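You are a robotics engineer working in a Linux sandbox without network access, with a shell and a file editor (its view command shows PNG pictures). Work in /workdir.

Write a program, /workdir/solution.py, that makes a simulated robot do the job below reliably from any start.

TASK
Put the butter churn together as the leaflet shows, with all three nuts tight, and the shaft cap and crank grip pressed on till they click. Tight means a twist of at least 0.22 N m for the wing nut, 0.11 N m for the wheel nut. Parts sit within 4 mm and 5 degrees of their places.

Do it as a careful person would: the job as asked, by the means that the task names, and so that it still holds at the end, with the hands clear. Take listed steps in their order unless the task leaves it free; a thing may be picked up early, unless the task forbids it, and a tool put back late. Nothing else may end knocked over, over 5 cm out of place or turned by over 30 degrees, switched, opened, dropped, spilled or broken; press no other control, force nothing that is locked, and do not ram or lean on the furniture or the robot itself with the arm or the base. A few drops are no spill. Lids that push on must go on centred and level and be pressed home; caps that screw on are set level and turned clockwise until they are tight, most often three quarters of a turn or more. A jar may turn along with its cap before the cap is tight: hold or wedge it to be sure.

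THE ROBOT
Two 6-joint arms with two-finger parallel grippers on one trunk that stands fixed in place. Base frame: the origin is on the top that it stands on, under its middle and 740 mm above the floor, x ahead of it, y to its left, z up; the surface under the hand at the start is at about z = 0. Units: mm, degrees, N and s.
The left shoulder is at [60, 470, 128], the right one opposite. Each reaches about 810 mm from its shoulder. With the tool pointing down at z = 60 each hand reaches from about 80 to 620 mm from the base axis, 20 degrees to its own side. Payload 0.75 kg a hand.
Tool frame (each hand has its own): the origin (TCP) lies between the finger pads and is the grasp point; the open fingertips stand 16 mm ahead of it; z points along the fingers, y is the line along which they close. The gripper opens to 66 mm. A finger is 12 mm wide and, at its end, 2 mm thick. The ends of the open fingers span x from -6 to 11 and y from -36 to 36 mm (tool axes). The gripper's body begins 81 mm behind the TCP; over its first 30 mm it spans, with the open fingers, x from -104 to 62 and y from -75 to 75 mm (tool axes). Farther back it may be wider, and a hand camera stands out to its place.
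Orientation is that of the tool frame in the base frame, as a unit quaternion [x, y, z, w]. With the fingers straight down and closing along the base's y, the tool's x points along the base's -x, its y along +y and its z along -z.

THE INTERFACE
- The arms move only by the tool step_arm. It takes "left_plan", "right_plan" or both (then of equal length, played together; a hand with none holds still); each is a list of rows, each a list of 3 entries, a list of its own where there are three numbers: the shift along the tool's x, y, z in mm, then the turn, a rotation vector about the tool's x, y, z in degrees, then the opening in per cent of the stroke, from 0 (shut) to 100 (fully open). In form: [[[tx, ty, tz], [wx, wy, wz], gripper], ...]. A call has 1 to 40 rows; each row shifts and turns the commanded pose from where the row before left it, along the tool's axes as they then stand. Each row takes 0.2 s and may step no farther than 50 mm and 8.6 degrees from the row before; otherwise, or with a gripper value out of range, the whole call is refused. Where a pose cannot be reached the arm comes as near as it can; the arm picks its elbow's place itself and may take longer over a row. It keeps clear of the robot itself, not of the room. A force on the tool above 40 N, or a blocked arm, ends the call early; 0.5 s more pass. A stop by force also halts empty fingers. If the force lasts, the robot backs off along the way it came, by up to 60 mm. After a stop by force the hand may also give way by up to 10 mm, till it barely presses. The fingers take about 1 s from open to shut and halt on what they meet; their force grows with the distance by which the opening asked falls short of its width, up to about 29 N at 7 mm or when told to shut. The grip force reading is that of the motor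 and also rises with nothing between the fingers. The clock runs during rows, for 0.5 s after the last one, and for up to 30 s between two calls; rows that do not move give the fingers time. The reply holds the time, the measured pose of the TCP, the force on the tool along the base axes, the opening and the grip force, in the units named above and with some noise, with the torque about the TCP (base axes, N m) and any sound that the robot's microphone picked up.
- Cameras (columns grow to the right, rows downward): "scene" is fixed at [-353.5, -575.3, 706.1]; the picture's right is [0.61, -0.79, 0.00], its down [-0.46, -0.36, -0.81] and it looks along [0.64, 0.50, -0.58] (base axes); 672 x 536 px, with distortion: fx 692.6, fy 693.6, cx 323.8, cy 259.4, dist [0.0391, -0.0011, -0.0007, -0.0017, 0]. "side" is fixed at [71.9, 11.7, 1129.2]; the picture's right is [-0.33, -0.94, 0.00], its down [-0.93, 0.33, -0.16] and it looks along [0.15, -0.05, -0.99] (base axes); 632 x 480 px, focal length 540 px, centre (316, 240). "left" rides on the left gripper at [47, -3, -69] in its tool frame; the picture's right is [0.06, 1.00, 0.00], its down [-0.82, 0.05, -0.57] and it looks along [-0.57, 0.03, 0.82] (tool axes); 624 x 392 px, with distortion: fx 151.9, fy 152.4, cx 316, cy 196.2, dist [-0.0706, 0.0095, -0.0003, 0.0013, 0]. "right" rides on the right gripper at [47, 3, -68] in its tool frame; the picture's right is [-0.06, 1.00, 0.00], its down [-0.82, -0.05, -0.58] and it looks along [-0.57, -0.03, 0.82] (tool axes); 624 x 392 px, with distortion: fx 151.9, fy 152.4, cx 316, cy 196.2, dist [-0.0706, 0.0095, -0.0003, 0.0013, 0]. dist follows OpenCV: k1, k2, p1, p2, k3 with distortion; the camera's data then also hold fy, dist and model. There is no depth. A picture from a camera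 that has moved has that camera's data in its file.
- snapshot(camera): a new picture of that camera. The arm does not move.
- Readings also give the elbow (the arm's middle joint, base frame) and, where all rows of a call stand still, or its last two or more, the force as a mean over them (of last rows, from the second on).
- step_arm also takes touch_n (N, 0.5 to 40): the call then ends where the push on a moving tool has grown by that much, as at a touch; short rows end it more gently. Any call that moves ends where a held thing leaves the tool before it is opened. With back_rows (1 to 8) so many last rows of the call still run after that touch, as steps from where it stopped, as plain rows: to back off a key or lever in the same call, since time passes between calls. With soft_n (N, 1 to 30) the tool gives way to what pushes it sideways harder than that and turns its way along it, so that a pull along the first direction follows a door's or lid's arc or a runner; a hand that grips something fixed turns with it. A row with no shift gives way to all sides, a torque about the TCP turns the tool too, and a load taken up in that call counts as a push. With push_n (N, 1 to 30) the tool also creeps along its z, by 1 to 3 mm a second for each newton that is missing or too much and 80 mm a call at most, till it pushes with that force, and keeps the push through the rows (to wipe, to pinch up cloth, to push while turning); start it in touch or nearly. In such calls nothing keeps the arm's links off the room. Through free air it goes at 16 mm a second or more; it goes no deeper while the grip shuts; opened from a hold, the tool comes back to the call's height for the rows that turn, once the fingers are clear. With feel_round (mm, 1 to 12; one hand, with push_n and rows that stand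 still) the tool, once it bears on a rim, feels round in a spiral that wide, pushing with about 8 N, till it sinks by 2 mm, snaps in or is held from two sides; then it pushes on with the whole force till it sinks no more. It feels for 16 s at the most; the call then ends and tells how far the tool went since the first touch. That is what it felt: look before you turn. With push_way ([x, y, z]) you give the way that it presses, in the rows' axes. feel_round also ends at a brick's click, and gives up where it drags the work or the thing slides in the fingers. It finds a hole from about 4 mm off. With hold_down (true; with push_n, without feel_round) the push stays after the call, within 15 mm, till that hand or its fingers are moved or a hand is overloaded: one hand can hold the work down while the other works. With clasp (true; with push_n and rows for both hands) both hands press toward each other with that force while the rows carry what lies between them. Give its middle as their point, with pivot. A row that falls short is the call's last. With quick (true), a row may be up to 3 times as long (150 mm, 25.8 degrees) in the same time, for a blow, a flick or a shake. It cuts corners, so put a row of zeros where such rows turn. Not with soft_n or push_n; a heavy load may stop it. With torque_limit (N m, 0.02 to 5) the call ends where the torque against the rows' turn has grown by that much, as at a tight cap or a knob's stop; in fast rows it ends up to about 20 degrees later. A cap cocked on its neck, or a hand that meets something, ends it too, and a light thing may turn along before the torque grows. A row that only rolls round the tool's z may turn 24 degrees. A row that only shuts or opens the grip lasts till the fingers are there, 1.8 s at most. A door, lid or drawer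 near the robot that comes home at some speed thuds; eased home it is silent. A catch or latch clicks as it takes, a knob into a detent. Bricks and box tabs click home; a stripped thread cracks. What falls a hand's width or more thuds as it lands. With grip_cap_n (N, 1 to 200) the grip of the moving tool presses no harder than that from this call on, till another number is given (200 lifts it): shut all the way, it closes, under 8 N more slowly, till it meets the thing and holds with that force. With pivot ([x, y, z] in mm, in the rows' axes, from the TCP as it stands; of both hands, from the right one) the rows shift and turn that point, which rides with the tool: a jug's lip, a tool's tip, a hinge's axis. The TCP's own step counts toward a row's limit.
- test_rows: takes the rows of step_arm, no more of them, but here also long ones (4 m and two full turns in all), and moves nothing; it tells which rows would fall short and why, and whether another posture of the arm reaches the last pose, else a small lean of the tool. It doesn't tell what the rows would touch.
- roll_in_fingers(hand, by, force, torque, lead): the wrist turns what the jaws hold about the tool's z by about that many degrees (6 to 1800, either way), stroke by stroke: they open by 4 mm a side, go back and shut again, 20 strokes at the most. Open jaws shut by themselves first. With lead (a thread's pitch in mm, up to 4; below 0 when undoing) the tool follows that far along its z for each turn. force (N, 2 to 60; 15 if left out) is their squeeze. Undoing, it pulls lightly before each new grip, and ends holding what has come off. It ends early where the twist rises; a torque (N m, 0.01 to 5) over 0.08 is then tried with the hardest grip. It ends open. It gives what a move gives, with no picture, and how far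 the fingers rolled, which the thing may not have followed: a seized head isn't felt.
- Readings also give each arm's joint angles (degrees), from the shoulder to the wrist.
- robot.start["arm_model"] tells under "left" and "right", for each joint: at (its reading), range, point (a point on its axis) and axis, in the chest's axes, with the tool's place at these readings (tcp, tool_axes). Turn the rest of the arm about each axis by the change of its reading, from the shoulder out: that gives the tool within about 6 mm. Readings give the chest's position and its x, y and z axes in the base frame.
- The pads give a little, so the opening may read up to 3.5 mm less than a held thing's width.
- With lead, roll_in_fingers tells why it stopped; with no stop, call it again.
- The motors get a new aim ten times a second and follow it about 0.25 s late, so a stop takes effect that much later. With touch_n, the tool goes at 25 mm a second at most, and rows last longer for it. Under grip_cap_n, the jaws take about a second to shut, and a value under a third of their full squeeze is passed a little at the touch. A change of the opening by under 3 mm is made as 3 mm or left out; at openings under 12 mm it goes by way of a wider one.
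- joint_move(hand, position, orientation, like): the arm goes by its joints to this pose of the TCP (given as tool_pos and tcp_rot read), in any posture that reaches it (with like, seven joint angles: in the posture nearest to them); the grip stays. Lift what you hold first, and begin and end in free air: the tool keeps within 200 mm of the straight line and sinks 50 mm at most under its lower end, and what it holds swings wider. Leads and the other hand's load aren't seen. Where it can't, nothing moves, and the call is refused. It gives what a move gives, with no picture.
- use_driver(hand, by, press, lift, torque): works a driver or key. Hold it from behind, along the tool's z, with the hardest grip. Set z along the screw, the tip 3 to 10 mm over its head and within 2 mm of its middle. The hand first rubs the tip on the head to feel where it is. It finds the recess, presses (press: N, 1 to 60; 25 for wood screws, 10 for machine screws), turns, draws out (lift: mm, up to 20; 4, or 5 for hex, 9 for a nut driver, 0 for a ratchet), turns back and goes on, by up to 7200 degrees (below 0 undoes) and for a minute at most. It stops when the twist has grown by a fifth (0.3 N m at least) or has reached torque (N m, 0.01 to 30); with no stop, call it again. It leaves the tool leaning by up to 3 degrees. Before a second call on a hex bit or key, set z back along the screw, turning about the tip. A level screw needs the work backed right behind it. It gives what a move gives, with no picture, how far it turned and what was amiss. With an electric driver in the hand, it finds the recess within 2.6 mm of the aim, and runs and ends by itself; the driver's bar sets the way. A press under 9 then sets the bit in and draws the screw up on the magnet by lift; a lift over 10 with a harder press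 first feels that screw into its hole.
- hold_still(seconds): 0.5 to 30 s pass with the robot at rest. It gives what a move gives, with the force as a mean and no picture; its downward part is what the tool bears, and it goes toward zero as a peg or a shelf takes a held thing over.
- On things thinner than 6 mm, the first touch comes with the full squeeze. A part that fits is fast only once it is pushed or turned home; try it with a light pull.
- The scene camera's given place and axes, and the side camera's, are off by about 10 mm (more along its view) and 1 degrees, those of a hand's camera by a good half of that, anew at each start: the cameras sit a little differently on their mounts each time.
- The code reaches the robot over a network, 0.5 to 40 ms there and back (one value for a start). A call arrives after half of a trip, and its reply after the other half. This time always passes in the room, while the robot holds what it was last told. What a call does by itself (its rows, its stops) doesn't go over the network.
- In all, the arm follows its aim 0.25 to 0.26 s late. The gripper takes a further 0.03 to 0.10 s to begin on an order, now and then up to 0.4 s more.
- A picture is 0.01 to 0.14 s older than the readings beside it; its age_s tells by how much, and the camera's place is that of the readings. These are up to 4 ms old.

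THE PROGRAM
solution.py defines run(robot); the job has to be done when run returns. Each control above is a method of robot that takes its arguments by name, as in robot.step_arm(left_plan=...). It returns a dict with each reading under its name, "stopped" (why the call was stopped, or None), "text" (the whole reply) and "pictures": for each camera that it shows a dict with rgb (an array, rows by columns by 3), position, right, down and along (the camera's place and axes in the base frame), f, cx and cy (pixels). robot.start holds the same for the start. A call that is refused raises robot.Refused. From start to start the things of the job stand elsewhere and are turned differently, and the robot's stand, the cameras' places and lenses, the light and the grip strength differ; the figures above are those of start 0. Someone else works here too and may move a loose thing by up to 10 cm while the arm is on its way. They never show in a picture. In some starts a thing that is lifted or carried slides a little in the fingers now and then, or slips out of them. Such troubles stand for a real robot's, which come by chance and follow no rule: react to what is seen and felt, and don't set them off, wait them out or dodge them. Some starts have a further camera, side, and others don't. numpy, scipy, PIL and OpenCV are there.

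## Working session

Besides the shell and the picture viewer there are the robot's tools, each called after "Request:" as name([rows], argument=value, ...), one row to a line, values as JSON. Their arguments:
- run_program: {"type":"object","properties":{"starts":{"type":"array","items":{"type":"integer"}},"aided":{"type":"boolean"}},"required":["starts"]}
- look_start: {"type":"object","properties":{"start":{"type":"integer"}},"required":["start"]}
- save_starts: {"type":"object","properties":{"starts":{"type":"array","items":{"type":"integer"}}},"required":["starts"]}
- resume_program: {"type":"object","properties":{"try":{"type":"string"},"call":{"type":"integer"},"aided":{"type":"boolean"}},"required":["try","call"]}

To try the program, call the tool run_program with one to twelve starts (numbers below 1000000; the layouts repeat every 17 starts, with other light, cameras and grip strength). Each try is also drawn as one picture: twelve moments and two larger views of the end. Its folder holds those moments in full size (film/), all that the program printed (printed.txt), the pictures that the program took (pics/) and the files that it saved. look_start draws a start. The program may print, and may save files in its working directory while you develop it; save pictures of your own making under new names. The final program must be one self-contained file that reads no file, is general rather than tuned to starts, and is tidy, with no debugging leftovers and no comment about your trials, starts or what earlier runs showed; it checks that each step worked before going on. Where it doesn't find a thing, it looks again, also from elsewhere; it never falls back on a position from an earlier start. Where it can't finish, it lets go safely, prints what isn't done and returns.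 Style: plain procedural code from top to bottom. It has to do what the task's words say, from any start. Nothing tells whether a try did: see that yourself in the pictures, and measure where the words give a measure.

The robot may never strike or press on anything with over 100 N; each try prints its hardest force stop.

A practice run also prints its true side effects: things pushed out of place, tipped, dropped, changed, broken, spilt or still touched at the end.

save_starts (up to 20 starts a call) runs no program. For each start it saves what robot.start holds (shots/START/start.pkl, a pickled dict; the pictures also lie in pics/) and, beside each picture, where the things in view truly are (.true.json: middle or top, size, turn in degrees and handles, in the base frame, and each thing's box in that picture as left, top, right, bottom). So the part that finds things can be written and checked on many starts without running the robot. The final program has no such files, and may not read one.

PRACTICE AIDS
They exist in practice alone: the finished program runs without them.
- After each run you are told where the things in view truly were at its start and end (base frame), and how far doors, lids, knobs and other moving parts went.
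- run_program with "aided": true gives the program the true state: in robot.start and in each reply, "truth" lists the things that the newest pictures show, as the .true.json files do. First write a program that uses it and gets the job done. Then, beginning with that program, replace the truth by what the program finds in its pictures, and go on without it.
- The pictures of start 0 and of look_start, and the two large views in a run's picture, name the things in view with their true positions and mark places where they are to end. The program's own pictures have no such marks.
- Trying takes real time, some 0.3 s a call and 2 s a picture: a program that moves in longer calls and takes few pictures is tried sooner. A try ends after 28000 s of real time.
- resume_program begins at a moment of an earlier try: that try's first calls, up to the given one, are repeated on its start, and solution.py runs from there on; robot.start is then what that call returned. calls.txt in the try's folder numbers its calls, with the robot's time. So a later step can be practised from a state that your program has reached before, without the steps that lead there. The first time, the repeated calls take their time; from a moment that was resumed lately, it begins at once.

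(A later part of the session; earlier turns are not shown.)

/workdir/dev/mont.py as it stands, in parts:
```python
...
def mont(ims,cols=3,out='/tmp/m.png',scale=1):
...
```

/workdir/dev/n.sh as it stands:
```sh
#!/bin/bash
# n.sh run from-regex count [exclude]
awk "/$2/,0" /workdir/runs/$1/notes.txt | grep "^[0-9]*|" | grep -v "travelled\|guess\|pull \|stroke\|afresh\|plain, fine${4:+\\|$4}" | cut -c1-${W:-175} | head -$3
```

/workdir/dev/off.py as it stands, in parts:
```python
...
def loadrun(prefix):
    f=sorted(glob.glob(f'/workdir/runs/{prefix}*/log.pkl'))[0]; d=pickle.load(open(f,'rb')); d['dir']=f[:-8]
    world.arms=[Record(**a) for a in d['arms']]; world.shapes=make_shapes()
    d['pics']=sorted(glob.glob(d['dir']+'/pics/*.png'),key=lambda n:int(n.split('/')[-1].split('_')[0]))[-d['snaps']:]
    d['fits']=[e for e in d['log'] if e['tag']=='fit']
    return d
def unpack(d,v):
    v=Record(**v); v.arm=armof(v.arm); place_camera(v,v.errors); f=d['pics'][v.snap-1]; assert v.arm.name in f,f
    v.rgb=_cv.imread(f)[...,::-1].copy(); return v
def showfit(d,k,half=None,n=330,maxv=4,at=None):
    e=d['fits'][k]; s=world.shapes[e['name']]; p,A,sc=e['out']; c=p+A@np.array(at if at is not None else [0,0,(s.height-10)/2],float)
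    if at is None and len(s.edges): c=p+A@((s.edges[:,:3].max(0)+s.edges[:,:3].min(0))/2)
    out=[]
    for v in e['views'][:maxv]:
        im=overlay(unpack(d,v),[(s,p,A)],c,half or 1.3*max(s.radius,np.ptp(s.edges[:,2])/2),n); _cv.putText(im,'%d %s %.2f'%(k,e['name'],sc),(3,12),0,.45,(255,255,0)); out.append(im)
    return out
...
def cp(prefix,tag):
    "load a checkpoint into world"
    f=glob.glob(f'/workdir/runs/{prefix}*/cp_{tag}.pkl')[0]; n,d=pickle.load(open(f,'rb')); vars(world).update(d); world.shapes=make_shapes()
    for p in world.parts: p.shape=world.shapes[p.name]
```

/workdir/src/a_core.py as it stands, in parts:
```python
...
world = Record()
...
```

```bash
cd /workdir; cat > dev/sf.py <<'E'
"sf.py run name [call_from call_to] [maxv] : show fits"
exec(open('/workdir/dev/off.py').read())
import sys
d=loadrun(sys.argv[1]); name=sys.argv[2]; a=int(sys.argv[3]) if len(sys.argv)>3 else 0; b=int(sys.argv[4]) if len(sys.argv)>4 else 9999
maxv=int(sys.argv[5]) if len(sys.argv)>5 else 1
half=float(sys.argv[6]) if len(sys.argv)>6 else None
ims=[]
for k,e in enumerate(d['fits']):
    if e['name']==name and a<=e['call']<=b and max(e['spread'][3:])<=10:
        print(k,e['call'],len(e['views']),e['p0'],'->',e['out'][0],e['out'][1][:,2],'%.2f'%e['out'][2])
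        ims+=showfit(d,k,half,maxv=maxv)
mont(ims[:12],4)
E
cat dev/mont.py; python3 dev/sf.py 040_start41 shaft 329 357 1
```

```text
import sys,cv2,numpy as np
def mont(ims,cols=3,out='/tmp/m.png',scale=1):
    ims=[cv2.resize(i,None,fx=scale,fy=scale,interpolation=cv2.INTER_CUBIC if scale>1 else cv2.INTER_AREA) if scale!=1 else i for i in ims]
    h=max(i.shape[0] for i in ims); w=max(i.shape[1] for i in ims)
    W=np.zeros((h*((len(ims)+cols-1)//cols),w*min(cols,len(ims)),3),np.uint8)
    for k,i in enumerate(ims):
        if i.ndim==2: i=np.dstack([i]*3)
        W[h*(k//cols):h*(k//cols)+i.shape[0],w*(k%cols):w*(k%cols)+i.shape[1]]=i
    cv2.imwrite(out,W[...,::-1])
177 329 1 [451.8  229.88   4.  ] -> [451.66 229.98   4.  ] [0.01 0.   1.  ] 0.54
178 335 2 [451.66 229.98   4.  ] -> [451.86 229.98   4.  ] [0.01 0.   1.  ] 0.57
179 338 1 [451.19 229.55  29.82] -> [453.89 228.64  29.73] [-0.02  0.01  1.  ] 0.58
180 341 1 [336.98 124.37  48.3 ] -> [331.52 130.96  48.62] [ 0.04 -0.05  1.  ] 0.51
181 352 1 [337.56 124.75  50.67] -> [330.64 131.86  51.14] [ 0.05 -0.05  1.  ] 0.44
182 352 1 [363.16  85.59  58.59] -> [360.08  82.1   58.72] [-0.18  0.36  0.92] 0.09
183 352 1 [350.59 104.86  52.38] -> [340.14 121.6   52.62] [-0.02  0.03  1.  ] 0.42
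184 352 1 [337.56 124.75  50.67] -> [329.93 132.12  52.24] [ 0.07 -0.05  1.  ] 0.53
185 352 1 [324.56 144.52  53.53] -> [330.37 132.38  51.07] [ 0.06 -0.06  1.  ] 0.47
186 352 1 [312.07 163.45  60.85] -> [310.02 166.38  63.73] [ 0.21 -0.34  0.92] 0.21
188 357 1 [338.04 125.18  49.49] -> [330.19 132.44  49.68] [ 0.05 -0.05  1.  ] 0.44
189 357 1 [360.74  84.59  57.03] -> [360.35  63.31  66.42] [-0.16  0.47  0.87] 0.00
190 357 1 [349.64 104.61  51.02] -> [347.62 113.78  51.01] [-0.08  0.08  0.99] 0.48
191 357 1 [338.04 125.18  49.49] -> [347.33 112.71  50.01] [-0.08  0.11  0.99] 0.43
192 357 1 [326.36 145.53  52.49] -> [329.53 133.5   50.99] [ 0.07 -0.07  1.  ] 0.43
193 357 1 [315.03 164.94  59.9 ] -> [312.01 161.43  57.67] [ 0.21 -0.29  0.93] 0.17
```

View /tmp/m.png

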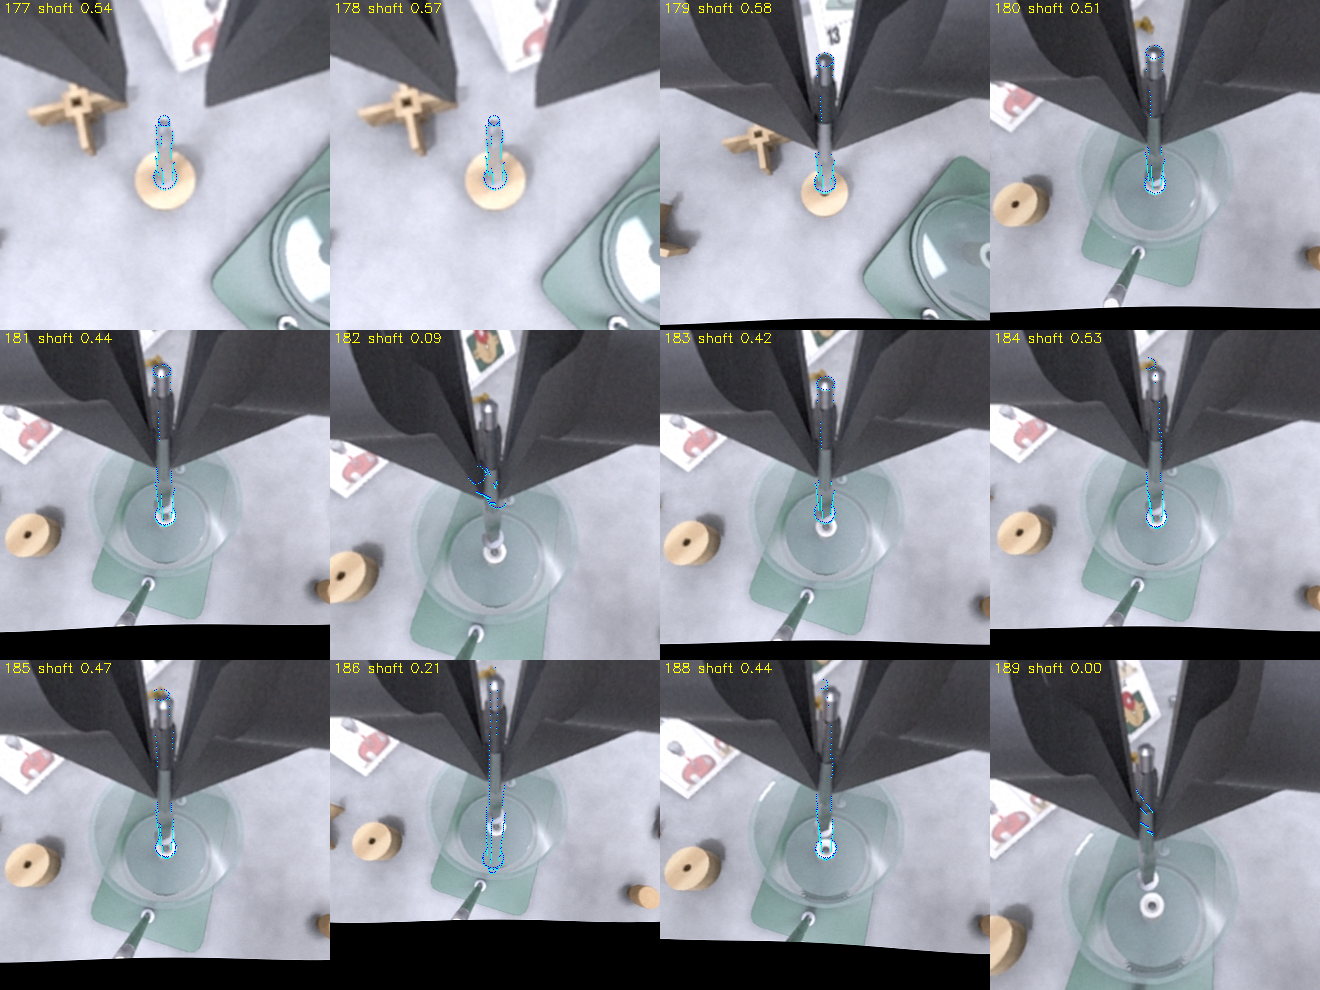

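```bash
cd /workdir; python3 dev/sf.py 040_start43 cork 219 226 1 30; grep -h "slid?" runs/040_start*/notes.txt | cut -c1-170
```

```text
74 221 1 [220.17 174.36  27.73] -> [221.35 174.67  27.62] [-0.   -0.01  1.  ] 0.70
75 223 1 [118.41 201.06  28.55] -> [118.41 200.89  28.45] [-0.  0.  1.] 0.60
76 223 1 [119.73 193.86  29.7 ] -> [119.32 196.74  31.6 ] [-0.07  0.35  0.93] 0.78
77 223 1 [119.08 197.41  28.78] -> [119.18 197.01  31.15] [-0.06  0.33  0.94] 0.78
78 223 1 [118.41 201.06  28.55] -> [118.36 200.55  27.17] [ 0.   -0.02  1.  ] 0.60
79 223 1 [117.74 204.69  29.04] -> [118.3  202.2   27.49] [ 0.01 -0.13  0.99] 0.64
80 223 1 [117.1  208.16  30.23] -> [118.26 202.76  27.74] [ 0.01 -0.16  0.99] 0.63
82 224 1 [119.17 197.01  31.15] -> [119.2  196.89  31.22] [-0.06  0.34  0.94] 0.79
83 226 1 [119.94 200.83  28.65] -> [119.94 200.81  28.72] [-0.01  0.01  1.  ] 0.74
155|59   slid? [-0.39  0.05  1.05] [0.66 1.12 0.1 ] 0.51 <rel(-195,38) z27.0 y139.0 t0>
177|65   slid? [-0.73  0.8  -0.08] [-0.66 -5.41 -0.01] 0.66 <rel(-16,122) z23.0 y0.0 t1>
242|88   slid? [ 0.74 -0.42  4.91] [0.19 0.4  0.06] 0.52 <rel(-1,-2) z14.0 y37.0 t1>
253|102   slid? [ 0.05 -0.64  0.04] [ 0.44 -0.    0.19] 0.38 <rel(-2,1) z52.0 y-60.0 t1>
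353|129   slid? [-1.48 -0.64 -4.35] [  5.26 -15.22   2.03] 0.84 <rel(5,2) z117.0 y95.0 t17>
209|71   slid? [-49.29   0.75  -9.61] [ -0.15 -23.04  -0.06] 0.41 <at(399,231) z4.0 y-120.0 t1>
178|63   slid? [ 9.15 -0.97  1.22] [0.35 3.95 2.27] 0.49 <rel(0,0) z49.0 y-105.0 t1>
264|86   slid? [ 0.13  0.16 -0.16] [-0.49 -0.13 -0.17] 0.54 <rel(2,1) z47.0 y-17.0 t0; rel(1,1) z182.0 y73.0 t1>
178|72   slid? [-4.09  0.02 -2.2 ] [ -0.17 -17.38   0.08] 0.72 <rel(-40,281) z29.0 y-36.0 t1>
205|82   slid? [0.24 0.08 0.64] [ 0.27 -4.61 -0.02] 0.57 <rel(0,121) z25.0 y-34.0 t1>
207|83   slid? [-0.47 -0.52  2.76] [ 0.29 12.91  0.02] 0.46 <rel(242,112) z28.0 y26.0 t1>
210|85   slid? [-1.04  0.17  0.41] [  0.17 -14.7    0.04] 0.36 <rel(245,113) z29.0 y-73.0 t11>
211|86   slid? [-5.74  0.24 -0.2 ] [  0.08 -21.31  -0.01] 0.45 <rel(245,113) z29.0 y-73.0 t11>
213|87   slid? [-1.4  -0.24  0.94] [ -0.04 -22.88   0.03] 0.47 <rel(241,114) z31.0 y26.0 t3>
352|121   slid? [10.27 -2.32 -2.08] [ 2.73  4.63 10.91] 0.53 <rel(-4,-3) z51.0 y-119.0 t0>
357|122   slid? [-14.7    2.77   0.41] [-2.37 -6.57 -6.43] 0.48 <rel(-8,-5) z48.0 y-123.0 t5>
252|86   slid? [-0.82  0.62  1.03] [ 0.04 -0.51  0.11] 0.48 <at(101,-71) z-6.0 y-25.0 t90; rel(81,154) z17.0 y-45.0 t1>
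223|97   slid? [-4.12  0.03 -2.59] [  0.13 -18.99   0.03] 0.78 <rel(-177,-223) z28.0 y-4.0 t0>
```

View /tmp/m.png

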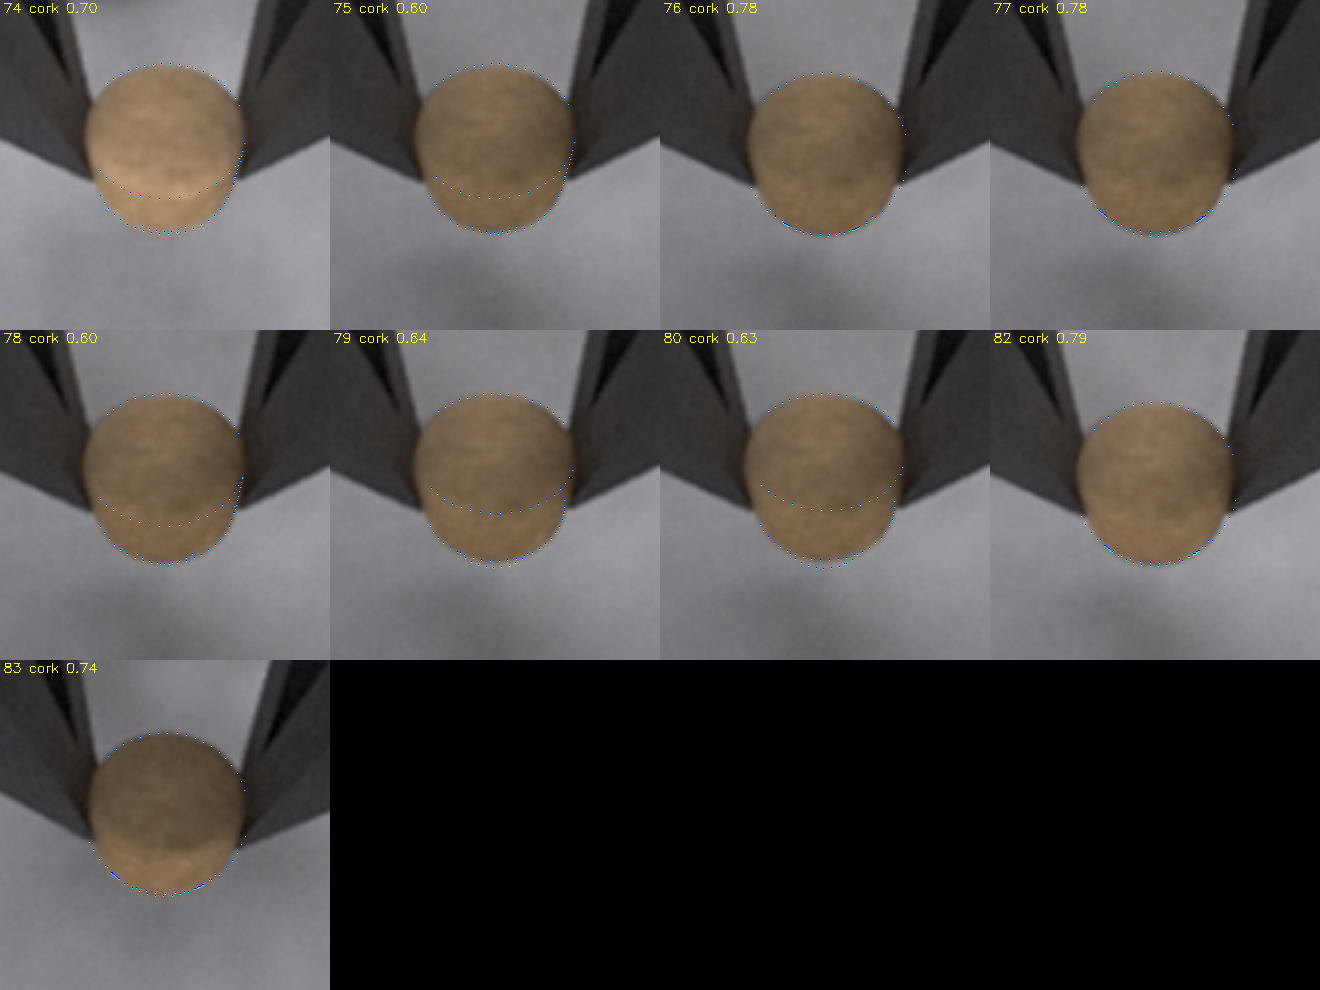

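```bash
cd /workdir; sed -n '/===== 3/,$p' runs/040_start38/notes.txt | cut -c1-200 | grep -v "^left\|^right\|^chest" | head -24;  grep -A14 "STOPPED" runs/040_start38/notes.txt | head -5; sed -n 204,213p runs/040_start38/calls.txt | cut -c1-250; python3 dev/sf.py 040_start38 shaft 205 212 1 100 >/dev/null
```

```text
195|66 ===== 3 the shaft clock 386 cpu 34
199|68 examine shaft 2 [404.85 227.8    4.  ] [0. 0. 1.] 0.62 0.50 <at(400,230) z4.0 y-90.0 t0>
201|68 travelled left [ 0.09  0.01  0.2  -0.25  0.15  0.29]
202|69 hover shaft left 0 0.50
207|70 at grasp [-0.86 -1.42  1.01] 0.51 opening 6.6 7
209|71 hold shaft [ 2.4  -0.34 -0.1 ] [0.69 1.32 0.39] 0.29
209|71   slid? [-49.29   0.75  -9.61] [ -0.15 -23.04  -0.06] 0.41 <at(399,231) z4.0 y-120.0 t1>
209|71 TROUBLE no clear way for the left arm
210|72 hold shaft [0.   0.47 0.01] [-0.07  0.01 -0.14] 0.46
210|72 put back shaft [420. 140.   0.]
211|72 STOPPED left stopped in row 9 (left hand): the held thing left the tool; the commanded pose is now the measured one [421.96 170.58 153.3 ] [ 3.  -3.5  1.3]
211|72 SLIP shaft 0.0 clock: 412.2
stopped in row 9 (left hand): the held thing left the tool; the commanded pose is now the measured one
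211|72 TROUBLE the shaft has slipped out of the fingers
218|75 churn base 3 [-0.14  0.54  0.  ] -0.31 0.50
230|81 Traceback (most recent call last):
  File "solution.py", line 2488, in run
    else: keep_trying(*job)
          ~~~~~~~~~~~^^^^^^
  File "solution.py", line 2342, in keep_trying
    return action(*arguments)
  File "solution.py", line 2311, in fit_part
    arm, part.urged, part.clicks = fetch(part, seat), 0, world.clicks
                                   ~~~~~^^^^^^^^^^^^
211|72 STOPPED left stopped in row 9 (left hand): the held thing left the tool; the commanded pose is now the measured one [421.96 170.58 153.3 ] [ 3.  -3.5  1.3]
211|72 SLIP shaft 0.0 clock: 412.2
left_tool_pos: [419.5, 178.4, 153.9]
left_tcp_rot: [0.621, 0.771, 0.118, -0.076]
left_contact_force: [3.0, -3.5, 1.3]
204 404.5 s step_arm
205 405.2 s step_arm
206 405.2 s snapshot
207 406.5 s step_arm
208 408.6 s step_arm
209 408.6 s snapshot
210 409.3 s snapshot
211 412.2 s step_arm
212 415.1 s step_arm
213 415.8 s joint_move
```

View /tmp/m.png

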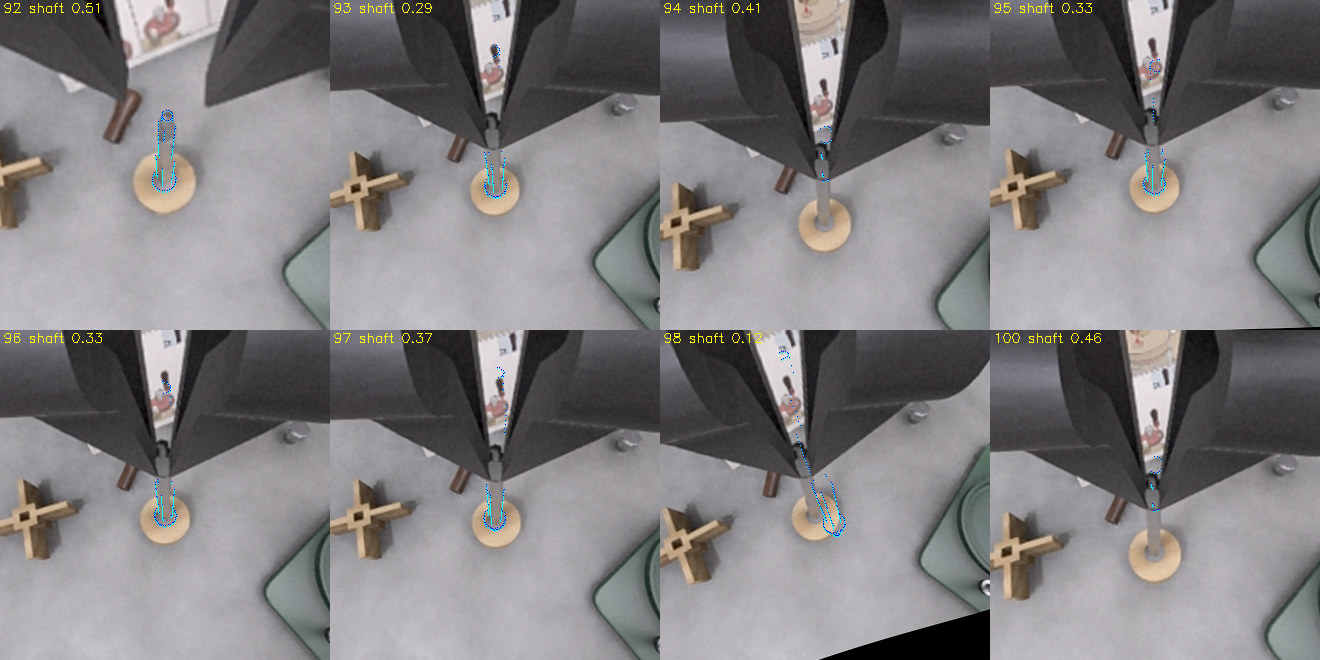

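```bash
cd /workdir; for f in runs/0{38,39,40}*/notes.txt; do grep -H -B5 "SLIP" $f | grep "^runs[^ ]*[0-9]|" | cut -c6-210; done | head -60
```

```text
040_start35/notes.txt-195|71 travelled left [ 0.21 -0.35  0.76 -0.29 -0.38  0.18]
040_start35/notes.txt-196|72 hover jar left 0 0.45
040_start35/notes.txt-201|73 at grasp [-1.73 -0.79  0.38] 0.46 opening 4.1 3
040_start35/notes.txt-203|74 hold jar [-2.3   2.22  1.29] [-1.32  0.26 -2.41] 0.5
040_start35/notes.txt-204|74 STOPPED left stopped in row 5 (left hand): the held thing left the tool; the commanded pose is now the measured one [217.39  36.34 199.47] [ 1.2 -4.   1.7]
040_start35/notes.txt:204|74 SLIP jar 0.0 clock: 405.7
040_start38/notes.txt-209|71   slid? [-49.29   0.75  -9.61] [ -0.15 -23.04  -0.06] 0.41 <at(399,231) z4.0 y-120.0 t1>
040_start38/notes.txt-209|71 TROUBLE no clear way for the left arm
040_start38/notes.txt-210|72 hold shaft [0.   0.47 0.01] [-0.07  0.01 -0.14] 0.46
040_start38/notes.txt-210|72 put back shaft [420. 140.   0.]
040_start38/notes.txt-211|72 STOPPED left stopped in row 9 (left hand): the held thing left the tool; the commanded pose is now the measured one [421.96 170.58 153.3 ] [ 3.  -3.5  1.3]
040_start38/notes.txt:211|72 SLIP shaft 0.0 clock: 412.2
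040_start42/notes.txt-207|71 travelled left [-0.29 -0.4   0.55  0.02 -0.19 -0.19]
040_start42/notes.txt-209|71 travelled right [ 0.01 -0.56  0.94 -0.48 -0.86  0.18]
040_start42/notes.txt-210|72 hover wing nut right 20 0.57
040_start42/notes.txt-217|73 at grasp [-1.37 -0.08  2.15] 0.59 opening 34.6 36
040_start42/notes.txt-218|73 STOPPED right stopped in row 9 (right hand): the held thing left the tool; the commanded pose is now the measured one [436.6   51.46  39.06] [5.7 9.2 0.6]
040_start42/notes.txt:218|73 SLIP wing nut 0.0 clock: 403.8
040_start43/notes.txt-678|227 travelled left [-0.14  0.12  0.08  0.27 -0.06 -0.43]
040_start43/notes.txt-679|228 hover wing nut left -39 0.64
040_start43/notes.txt-685|229 at grasp [ 3.98 -0.16  0.99] 0.63 opening 34.5 36
040_start43/notes.txt-687|230 hold wing nut [4.86 2.01 0.02] [-0.35  1.02  4.02] 0.6
040_start43/notes.txt-688|230 STOPPED left stopped in row 31 (left hand): the held thing left the tool; the commanded pose is now the measured one [ 83.94 118.29  58.05] [ 0.5 -0.5  2.3]
040_start43/notes.txt:688|230 SLIP wing nut 0.0 clock: 1269.5
```

```bash
cd /workdir; sed -n '/===== 1/,$p' runs/040_start41/notes.txt | grep "^[0-9]*|" | grep -v "travelled\|guess" | cut -c1-170 | sed -n 1,200p | grep -A22 "shift cap" | head -60; ls runs/040_start43/film runs/040_start43 | head -40
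```

```text
195|79 shift cap left 0 0 [307.58 100.61   0.  ] -> [340. 340.   0.] [0. 0. 1.]
198|80 hover cap left 0 0.81
203|81 at grasp [-0.26 -0.73  1.75] 0.80 opening 14.5 16
205|82 hold cap [0.99 0.39 0.05] [-0.   -1.59  0.  ] 0.5
205|82   slid? [0.24 0.08 0.64] [ 0.27 -4.61 -0.02] 0.57 <rel(0,121) z25.0 y-34.0 t1>
207|83 hold cap [-0.35 -0.53 -0.01] [0.02 0.01 0.  ] 0.31
207|83   slid? [-0.47 -0.52  2.76] [ 0.29 12.91  0.02] 0.46 <rel(242,112) z28.0 y26.0 t1>
207|83 TROUBLE the cap has slid in the fingers
208|84 hold cap [-0.06 -0.01  0.04] [0.07 0.1  0.  ] 0.44
208|84 put back cap [340. 340.   0.]
210|85 hold cap [ 0.12 -0.37  0.02] [ 0.02  0.33 -0.  ] 0.2
210|85   slid? [-1.04  0.17  0.41] [  0.17 -14.7    0.04] 0.36 <rel(245,113) z29.0 y-73.0 t11>
210|85 TROUBLE the cap has slid in the fingers
211|86 hold cap [-0.08 -0.01 -0.  ] [ 0.07 -0.3   0.  ] 0.39
211|86   slid? [-5.74  0.24 -0.2 ] [  0.08 -21.31  -0.01] 0.45 <rel(245,113) z29.0 y-73.0 t11>
211|86 put back cap [340. 340.   0.]
213|87 hold cap [ 0.06 -0.08 -0.02] [-0.25 -0.08 -0.  ] 0.28
213|87   slid? [-1.4  -0.24  0.94] [ -0.04 -22.88   0.03] 0.47 <rel(241,114) z31.0 y26.0 t3>
213|87 TROUBLE the cap has slid in the fingers
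214|88 hold cap [-0.01 -0.04  0.  ] [-0.   -0.02  0.  ] 0.48
214|88 put back cap [340. 340.   0.]
216|89 hold cap [0.07 0.02 0.  ] [ 0.   -0.02  0.  ] 0.45
218|89 set down [ 0.49 -1.03 -1.24] [ 1.7 -0.8  1.9]
runs/040_start43:
calls.txt
cp_s1.pkl
cp_s2.pkl
cp_s3.pkl
cp_s4.pkl
cp_s5.pkl
cp_s6.pkl
cp_s7.pkl
cp_s8.pkl
film
film.png
log.pkl
notes.txt
pics
printed.txt
solution.py

runs/040_start43/film:
00_0s.png
01_36s.png
02_85s.png
03_133s.png
04_221s.png
05_313s.png
06_441s.png
07_608s.png
08_845s.png
09_999s.png
10_1167s.png
11_1348s.png
```

```bash
cd /workdir; python3 - <<'E'
import cv2,sys,numpy as np
sys.path.insert(0,'dev')
from mont import mont
a=[cv2.imread('runs/040_start43/film/%s.png'%n)[...,::-1] for n in ('09_999s','10_1167s')]
print(a[0].shape)
mont(a,2)
E
grep -A16 "^503|172 STOPPED" runs/040_start43/notes.txt | cut -c1-200; ls runs/040_start43/pics | sed -n 172,178p
```

```text
(400, 640, 3)
503|172 STOPPED left stopped in row 2 (left hand): the force on the tool passed its limit at 48 N (the readings are from after the stop); the commanded pose is now the measured one [ 85.95 143.63  23.
505|173 at grasp [ 4.08  0.35 -5.16] 0.68 opening 0.0 36
507|173 TROUBLE the fingers have not got hold of the wing nut
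515|176 churn lid 3 [-0.17  0.23  0.  ] -0.1 0.62
515|176 shaft [ 0.25 -0.71 17.  ] [0. 0. 1.] -42.14 0.43 <rel(2,-2) z17.0 y-133.0 t0>
519|178 examine wing nut 2 [ 81.11 116.57   7.82] [-0.08  1.   -0.  ] -175.73 0.64 <at(79,126) z-6.0 y-174.0 t90; at(511,-425) z0.0 y8.0 t90>
519|178 shift wing nut left -30 0 [ 81.11 116.57   7.82] -> [ 80.   120.     1.87] [ 0.24 -0.06  0.97]
521|178 travelled left [ 0.05  0.04  0.16 -0.27 -0.01  0.52]
522|179 hover wing nut left -30 0.67
526|179 STOPPED left stopped in row 2 (left hand): the force on the tool passed its limit at 57 N (the readings are from after the stop); the commanded pose is now the measured one [ 81.9  142.39  22.
528|180 at grasp [ 2.88  1.12 -4.64] 0.68 opening 0.0 36
530|180 TROUBLE the fingers have not got hold of the wing nut
538|183 churn lid 3 [-0.07 -0.17  0.  ] 0.05 0.61
538|183 shaft [ 0.25 -0.71 17.  ] [0. 0. 1.] -41.34 0.43 <rel(2,-2) z17.0 y-133.0 t0>
542|185 examine wing nut 2 [ 79.54 114.96   7.83] [-0.14  0.99 -0.01] -172.21 0.63 <at(77,125) z-6.0 y-170.0 t90; at(511,-425) z0.0 y8.0 t90>
542|185 shift wing nut left -30 0 [ 79.54 114.96   7.83] -> [ 80.   120.     1.87] [ 0.24 -0.06  0.97]
544|185 travelled left [-0.11 -0.05 -0.13  1.12  0.07 -1.29]
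214_left.png
216_left.json
216_left.png
218_left.json
218_left.png
221_left.json
221_left.png
```

View /tmp/m.png

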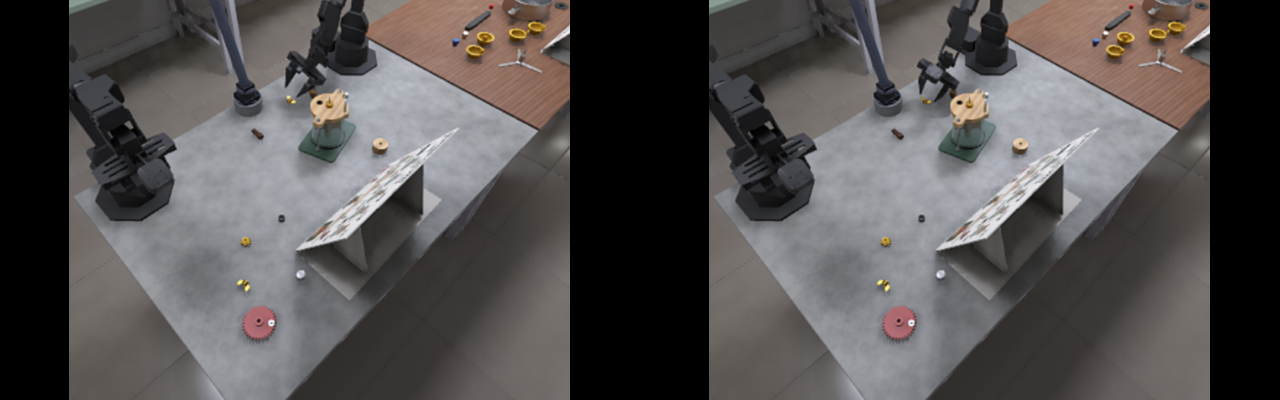

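```bash
cd /workdir; grep "STOPPED" runs/040_start43/notes.txt | cut -c1-20,170-300; cat runs/040_start43/printed.txt | tail -15 | cut -c1-300; python3 - <<'E'
exec(open('/workdir/dev/off.py').read())
d=loadrun('040_start43')
ims=[cv2.imread(d['pics'][k-1])[...,::-1] for k in (172,173,180,229)]
mont(ims,2)
cp('040_start43','s8')
for p in world.parts: print(p.name,p.p)
E
```

```text
503|172 STOPPED lefteasured one [ 85.95 143.63  23.43] [-1.3  4.2  3.9]
526|179 STOPPED lefteasured one [ 81.9  142.39  22.71] [-0.2  0.2  2.2]
550|186 STOPPED lefteasured one [ 77.71 140.92  22.57] [-0.7  4.4  4.1]
573|193 STOPPED lefteasured one [ 74.84 137.91  23.02] [-1.6  1.2  1.5]
595|200 STOPPED lefteasured one [ 75.75 126.15  26.51] [0.9 0.5 2.3]
618|207 STOPPED lefteasured one [ 74.57 123.43  25.98] [0.4 0.5 2.9]
640|214 STOPPED lefteasured one [ 74.39 120.33  26.19] [0.3 0.1 4.3]
661|221 STOPPED lefteasured one [ 71.98 117.66  26.51] [-0.1  1.   4.3]
688|230 STOPPED left
Trying again: the cork has slid in the fingers
Trying again: the fingers have not got hold of the wing nut
Trying again: the fingers have not got hold of the wing nut
Trying again: the fingers have not got hold of the wing nut
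Trying again: the fingers have not got hold of the wing nut
Trying again: the fingers have not got hold of the wing nut
Trying again: the fingers have not got hold of the wing nut
Trying again: the fingers have not got hold of the wing nut
Trying again: the fingers have not got hold of the wing nut
Trying again: the wing nut has slipped out of the fingers
FAILED 8 the wing nut Trouble('the fingers have not got hold of the wing nut')
base [299.02  93.02   0.  ]
lid [299.27  92.31 125.  ]
seal [297.88  91.28 111.  ]
wheel [ 606.17 -457.44    0.  ]
jar [298.22  91.76  10.  ]
paddle [298.    91.63  47.  ]
paddle [297.48  91.98  77.  ]
holder [449.78 181.02   0.  ]
grip [106.11 -65.6    7.5 ]
cork [117.43 203.45   0.  ]
pinion [ 416.64 -346.81    0.  ]
wing nut [ 81.43 118.95   7.84]
wing nut [ 509.2  -415.89    7.84]
spacer [ 430.18 -229.55    0.  ]
cap [201.86 291.62   0.  ]
wheel nut [ 592.3  -309.68    0.  ]
shaft [299.25  91.94  17.  ]
```

View /tmp/m.png

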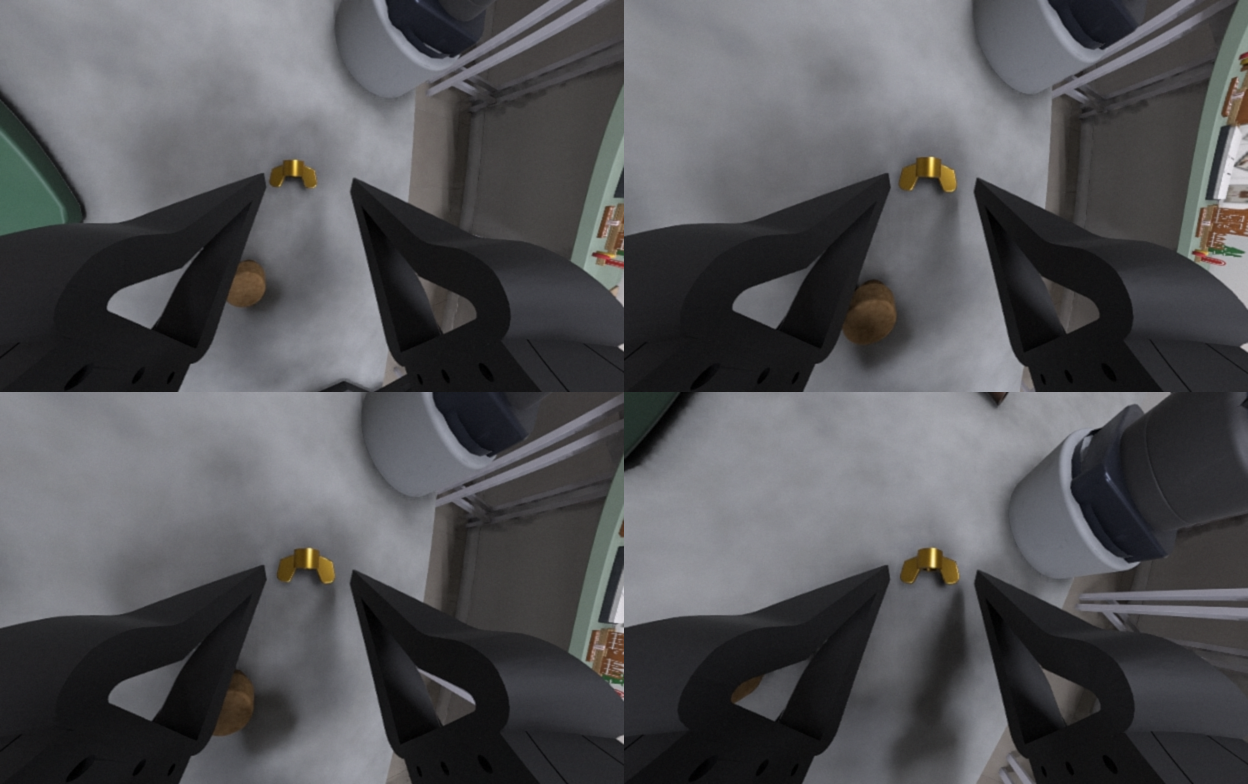

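```bash
cd /workdir; python3 - <<'E'
exec(open('/workdir/dev/off.py').read())
d=loadrun('040_start43')
for e in d['fits']:
    if e['name']=='wing nut' and e['call'] in (499,504,505,597,596,598,684,685):
        v=unpack(d,e['views'][-1]); print(e['call'],v.q,v.p,'\n',v.axes,'\nnut',e['out'][0],'\n',e['out'][1])
        pts=np.array([[3.5,28,16],[3.5,-28,16],[-104,40,-81],[-104,-40,-81],[62,20,-57],[-35,75,-81],[-35,-75,-81]])
        print(pts@v.axes.T+v.p)
E
python3 - <<'E'
import json,glob
f=sorted(glob.glob('/workdir/runs/040_start43/pics/504_*.json'))
print(open(f[0]).read()[:1500] if f else None)
E
```

```text
499 [ -70.12   -5.29   52.68  -59.48   29.49 -114.28] [ 82.46 144.33  45.22] 
 [[ 0.13 -0.96 -0.26]
 [-0.87  0.01 -0.49]
 [ 0.48  0.29 -0.83]] 
nut [ 82.54 118.41   7.81] 
 [[-0.91  0.41  0.01]
 [ 0.01 -0.    1.  ]
 [ 0.41  0.91 -0.  ]]
[[ 51.98 133.76  41.8 ]
 [105.53 133.    25.43]
 [ 51.49 275.3   74.61]
 [127.99 274.2   51.22]
 [ 86.45 118.85 127.85]
 [ 27.21 215.79 117.68]
 [170.64 213.74  73.82]]
504 [-67.08   0.13  54.21 -74.46  30.07 -97.31] [ 85.94 144.14  23.12] 
 [[ 0.17 -0.94 -0.3 ]
 [-0.86  0.01 -0.51]
 [ 0.49  0.34 -0.8 ]] 
nut [ 82.29 118.67   7.81] 
 [[-0.91  0.41  0.01]
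 [ 0.01 -0.    1.  ]
 [ 0.41  0.91 -0.  ]]
[[ 55.41 133.28  21.63]
 [107.97 132.54   2.33]
 [ 55.51 275.5   51.29]
 [130.6  274.45  23.73]
 [ 94.71 120.56 105.94]
 [ 34.16 216.8   96.94]
 [174.96 214.83  45.25]]
596 [-76.46   0.38  47.93 -46.02  25.1   31.93] [ 75.   126.08  26.55] 
 [[-0.39  0.9  -0.2 ]
 [ 0.86  0.28 -0.42]
 [-0.32 -0.34 -0.88]] 
nut [ 77.04 108.29   7.85] 
 [[-0.88  0.37 -0.29]
 [-0.26  0.12  0.96]
 [ 0.39  0.92 -0.01]]
[[ 95.63 130.14   1.85]
 [ 45.25 114.55  20.69]
 [167.55  81.73 118.45]
 [ 95.58  59.46 145.36]
 [ 80.32 209.21  50.1 ]
 [172.25 150.99  84.29]
 [ 37.31 109.24 134.75]]
684 [-98.54   1.69  57.95 108.95  20.49  30.12] [ 61.13 121.86  18.91] 
 [[ 0.53 -0.83  0.2 ]
 [-0.57 -0.52 -0.64]
 [ 0.63  0.22 -0.74]] 
nut [74.14 98.35  7.89] 
 [[-0.78  0.34 -0.53]
 [-0.48  0.23  0.85]
 [ 0.41  0.91 -0.02]]
[[ 42.96  95.21  15.44]
 [ 89.29 124.1    2.96]
 [-42.64 212.38  22.75]
 [ 23.54 253.64   4.91]
 [ 65.99 112.41 104.82]
 [-35.28 154.84  73.95]
 [ 88.8  232.22  40.51]]
None
```

```bash
cd /workdir; for s in 35 40 41 43; do echo "## $s"; dev/n.sh 040_start$s "===== 7" 22 "hover\|examine" | sed '/===== 8/,$d' | cut -c1-160; done; echo; dev/n.sh 040_start35 "===== 4" 30 "hover\|examine" | sed '/===== 6/,$d' | cut -c1-150
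```

```text
## 35
423|129 ===== 7 the lid clock 810 cpu 55
439|133 at grasp [ 1.05 -0.23  0.36] 0.79 opening 22.4 24
441|134 hold lid [-0.04  1.   -0.6 ] [-0.3   0.43 -0.39] 0.81
445|135 hold lid [ 0.    0.04 -0.17] [-0.02 -0.18 -0.02] 0.79
448|135 gauge [-0.03 -0.09  0.  ] miss [ 0.34 -0.08  0.11] <rel(1,3) z180.0 y-85.0 t0>
449|135 entered [-0.47 -0.81 -4.76] [0.6 0.2 1. ]
451|136 hold lid [-0.    0.01 -0.07] [ 0.06 -0.04  0.  ] 0.81
453|136 down [ 3.24 -6.35 23.41] [-1.9  3.3 19.2]
462|139 churn base 3 [ 0.02 -0.15  0.  ] -0.24 0.39
462|139 shaft [ 0.24 -2.09 17.  ] [ 0.   -0.01  1.  ] -45.09 -0.09 <rel(-1,13) z20.0 y-132.0 t9>
462|139 seated? lid home [ 0.17 -1.24 -0.07] 0.07 high [-0.12 -1.17  8.53] 0.11 tilt 3.1 <rel(-1,25) z121.0 y-86.0 t5>
462|139 TROUBLE the lid is not on the churn
468|142 churn base 3 [ 0.09 -0.03  0.  ] -0.05 0.44
468|142 shaft [ 0.03 -2.16 17.  ] [-0.   -0.01  1.  ] -45.17 -0.07 <rel(-1,13) z20.0 y-132.0 t9>
609|210 TROUBLE the lid is not to be found
616|213 churn base 3 [ 0.04 -0.    0.  ] -0.03 0.49
616|213 shaft [ 0.49 -1.84 17.  ] [ 0. -0.  1.] -45.19 -0.02 <rel(5,14) z20.0 y-132.0 t9>
757|281 TROUBLE the lid is not to be found
764|284 churn base 3 [ 0.02 -0.02  0.  ] 0.02 0.46
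764|284 shaft [ 0.55 -1.6  17.  ] [0.   0.01 1.  ] -45.45 -0.03 <rel(5,14) z20.0 y-132.0 t9>
905|352 TROUBLE the lid is not to be found
912|355 churn base 3 [-0.2   0.04  0.  ] 0.11 0.45
## 40
308|98 ===== 7 the lid clock 590 cpu 47
323|102 at grasp [ 2.14 -0.68 -1.11] 0.69 opening 20.9 24
325|103 hold lid [-0.39  0.69 -0.12] [-2.99 -0.31 -5.25] 0.72
329|104 hold lid [-0.01  0.05 -0.11] [-0.3  -0.06  0.04] 0.64
330|104 gauge [ 0.12 -0.    0.  ] miss [ 0.02 -0.19  1.47] <rel(-0,4) z178.0 y-95.0 t0>
331|104 entered [-0.42 -0.41 -4.93] [0.1 0.  2. ]
333|105 hold lid [ 0.05 -0.01 -0.07] [ 0.01  0.08 -0.04] 0.65
335|105 down [ 2.33 -9.81 22.63] [-1.9  3.1 20.3]
344|108 churn base 3 [-0.01  0.16  0.  ] -0.09 0.33
344|108 shaft [-0.41 -1.84 17.  ] [-0.01 -0.01  1.  ] -15.87 -0.02 <rel(-0,5) z16.0 y-111.0 t3>
344|108 seated? lid home [ 2.39 -0.88  0.34] 0.14 high [ 3.01 -0.13 17.92] 0.28 tilt 6.6 <rel(-4,13) z128.0 y-88.0 t7>
344|108 TROUBLE the lid does not sit in its place
350|111 churn base 3 [ 0.15 -0.56  0.  ] 0.12 0.41
350|111 shaft [-0.33 -2.09 17.  ] [-0.   -0.03  1.  ] -15.64 0.15 <rel(-0,5) z16.0 y-111.0 t3>
356|114 churn base 3 [-0.06  0.51  0.  ] -0.14 0.32
356|114 shaft [-0.46 -1.76 17.  ] [-0.01 -0.02  1.  ] -15.85 -0.06 <rel(-1,6) z16.0 y-112.0 t4>
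356|114 seated? lid home [ 2.66 -0.7   0.33] 0.17 high [ 2.12  0.15 11.48] 0.24 tilt 5.4 <rel(-1,14) z128.0 y-87.0 t3>
356|114 TROUBLE the lid does not sit in its place
362|117 churn base 3 [ 0.35 -0.49  0.  ] 0.01 0.37
362|117 shaft [-0.67 -2.08 17.  ] [-0.02 -0.03  1.  ] -15.95 0.10 <rel(-1,6) z16.0 y-112.0 t4>
375|121 at grasp [-0.37 -1.51  3.22] 0.48 opening 22.4 24
377|122 hold lid [-1.97  1.85  0.17] [-2.75 -1.16 -0.03] 0.53
## 41
## 43
452|159 ===== 7 the lid clock 864 cpu 56
465|163 at grasp [ 0.93 -0.59  0.  ] 0.76 opening 21.6 24
467|164 hold lid [-1.6  -0.19  0.26] [ 2.67 -0.66  5.01] 0.76
471|165 hold lid [0.04 0.03 0.03] [0.2  0.02 0.1 ] 0.82
477|165 gauge [-0.73 -0.55  0.  ] miss [-0.94 -0.47  3.92] <rel(2,3) z178.0 y-72.0 t1>
478|165 entered [ -0.85  -1.16 -20.32] [ 6.6 13.6  1. ]
480|166 hold lid [ 0.02 -0.02  0.04] [0.08 0.03 0.08] 0.81
482|166 down [-0.05  0.56  8.76] [1.1 6.1 1.4]
492|169 churn base 3 [-0.02 -0.85  0.  ] -0.12 0.32
492|169 shaft [ 0.23 -1.07 17.  ] [-0.01  0.    1.  ] -41.52 -0.03 <rel(2,-2) z17.0 y-133.0 t0>
492|169 seated? lid home [ 0.25 -0.71  0.36] 0.63 high [ 0.25 -0.72  0.38] 0.63 tilt 0.1 <rel(1,3) z125.0 y-72.0 t0>
492|169 [cp s8 call 492 clock 940 real 608]

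301|100 ===== 4 the paddle clock 593 cpu 46
314|104 at grasp [-0.02  0.29 -0.25] 0.82 opening 4.9 6
316|105 hold paddle [-0.15  0.78  0.11] [ 0.17 -0.31 -0.34] 0.74
320|106 hold paddle [ 0.04  0.07 -0.02] [ 0.03  0.01 -0.02] 0.77
326|106 gauge [-0.61  0.26  0.  ] miss [0.21 0.53 2.44] <rel(-0,-1) z181.0 y-41.0 t1; at(120,182) z0.0 y112.0 t0>
327|106 entered [-0.53 -0.54 -0.28] [ 5.4 -7.4 10. ]
331|107 hold paddle [ 0.31  0.01 -0.46] [-0.03  0.9  -0.01] 0.77
337|107 gauge [-0.43  0.8   0.  ] miss [ 1.07 -1.21  9.63] <rel(-1,-2) z181.0 y-41.0 t1; at(120,182) z0.0 y112.0 t0>
338|107 entered [ 0.24 -0.28 -6.94] [ 5.8 -6.3  9.4]
339|107 STOPPED left stopped in row 14 (left hand): the force on the tool passed its limit at 40 N (the readings are from after the stop); the command
339|107 down [  9.97 -10.95  86.4 ] [-0.6  2.8  1.6]
349|110 churn base 3 [-0.12 -0.66  0.  ] 0.04 0.53
349|110 shaft [ 0.03 -0.84 17.  ] [0. 0. 1.] -42.1 0.26 <rel(1,1) z17.0 y-132.0 t0>
349|110 seated? paddle home [0.67 0.23 0.31] 0.67 high [0.68 0.24 0.35] 0.67 tilt 0.2 <rel(1,1) z47.0 y-46.0 t0; at(120,182) z0.0 y112.0 t0>
349|110 [cp s5 call 349 clock 681 real 479]
349|110 ===== 5 the paddle clock 681 cpu 49
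362|114 at grasp [-0.6  -1.64 -0.09] 0.77 opening 4.9 6
364|115 hold paddle [-0.33  1.01  0.02] [ 0.01 -0.24  0.57] 0.7
368|116 hold paddle [ 0.11 -0.11 -0.06] [ 0.36  0.02 -0.25] 0.76
374|116 gauge [-0.17 -0.34  0.  ] miss [ 0.62 -0.2   1.79] <rel(1,1) z47.0 y-46.0 t0; rel(1,-1) z180.0 y134.0 t0>
375|116 entered [  0.28  -0.59 -10.38] [ 6.5 -6.8  2.5]
376|116 down [ 0.19 -0.31 19.75] [ 2.3 -2.   1.8]
385|119 churn base 3 [-0.01 -0.05  0.  ] -0.13 0.50
385|119 shaft [ 0.22 -1.26 17.  ] [0.   0.01 1.  ] -44.49 0.29 <rel(1,1) z17.0 y-132.0 t0>
385|119 seated? paddle home [0.19 0.61 0.32] 0.61 high [0.16 0.61 0.35] 0.61 tilt 0.3 <rel(1,1) z47.0 y-46.0 t0; rel(1,1) z77.0 y134.0 t0>
385|119 [cp s6 call 385 clock 745 real 514]
```

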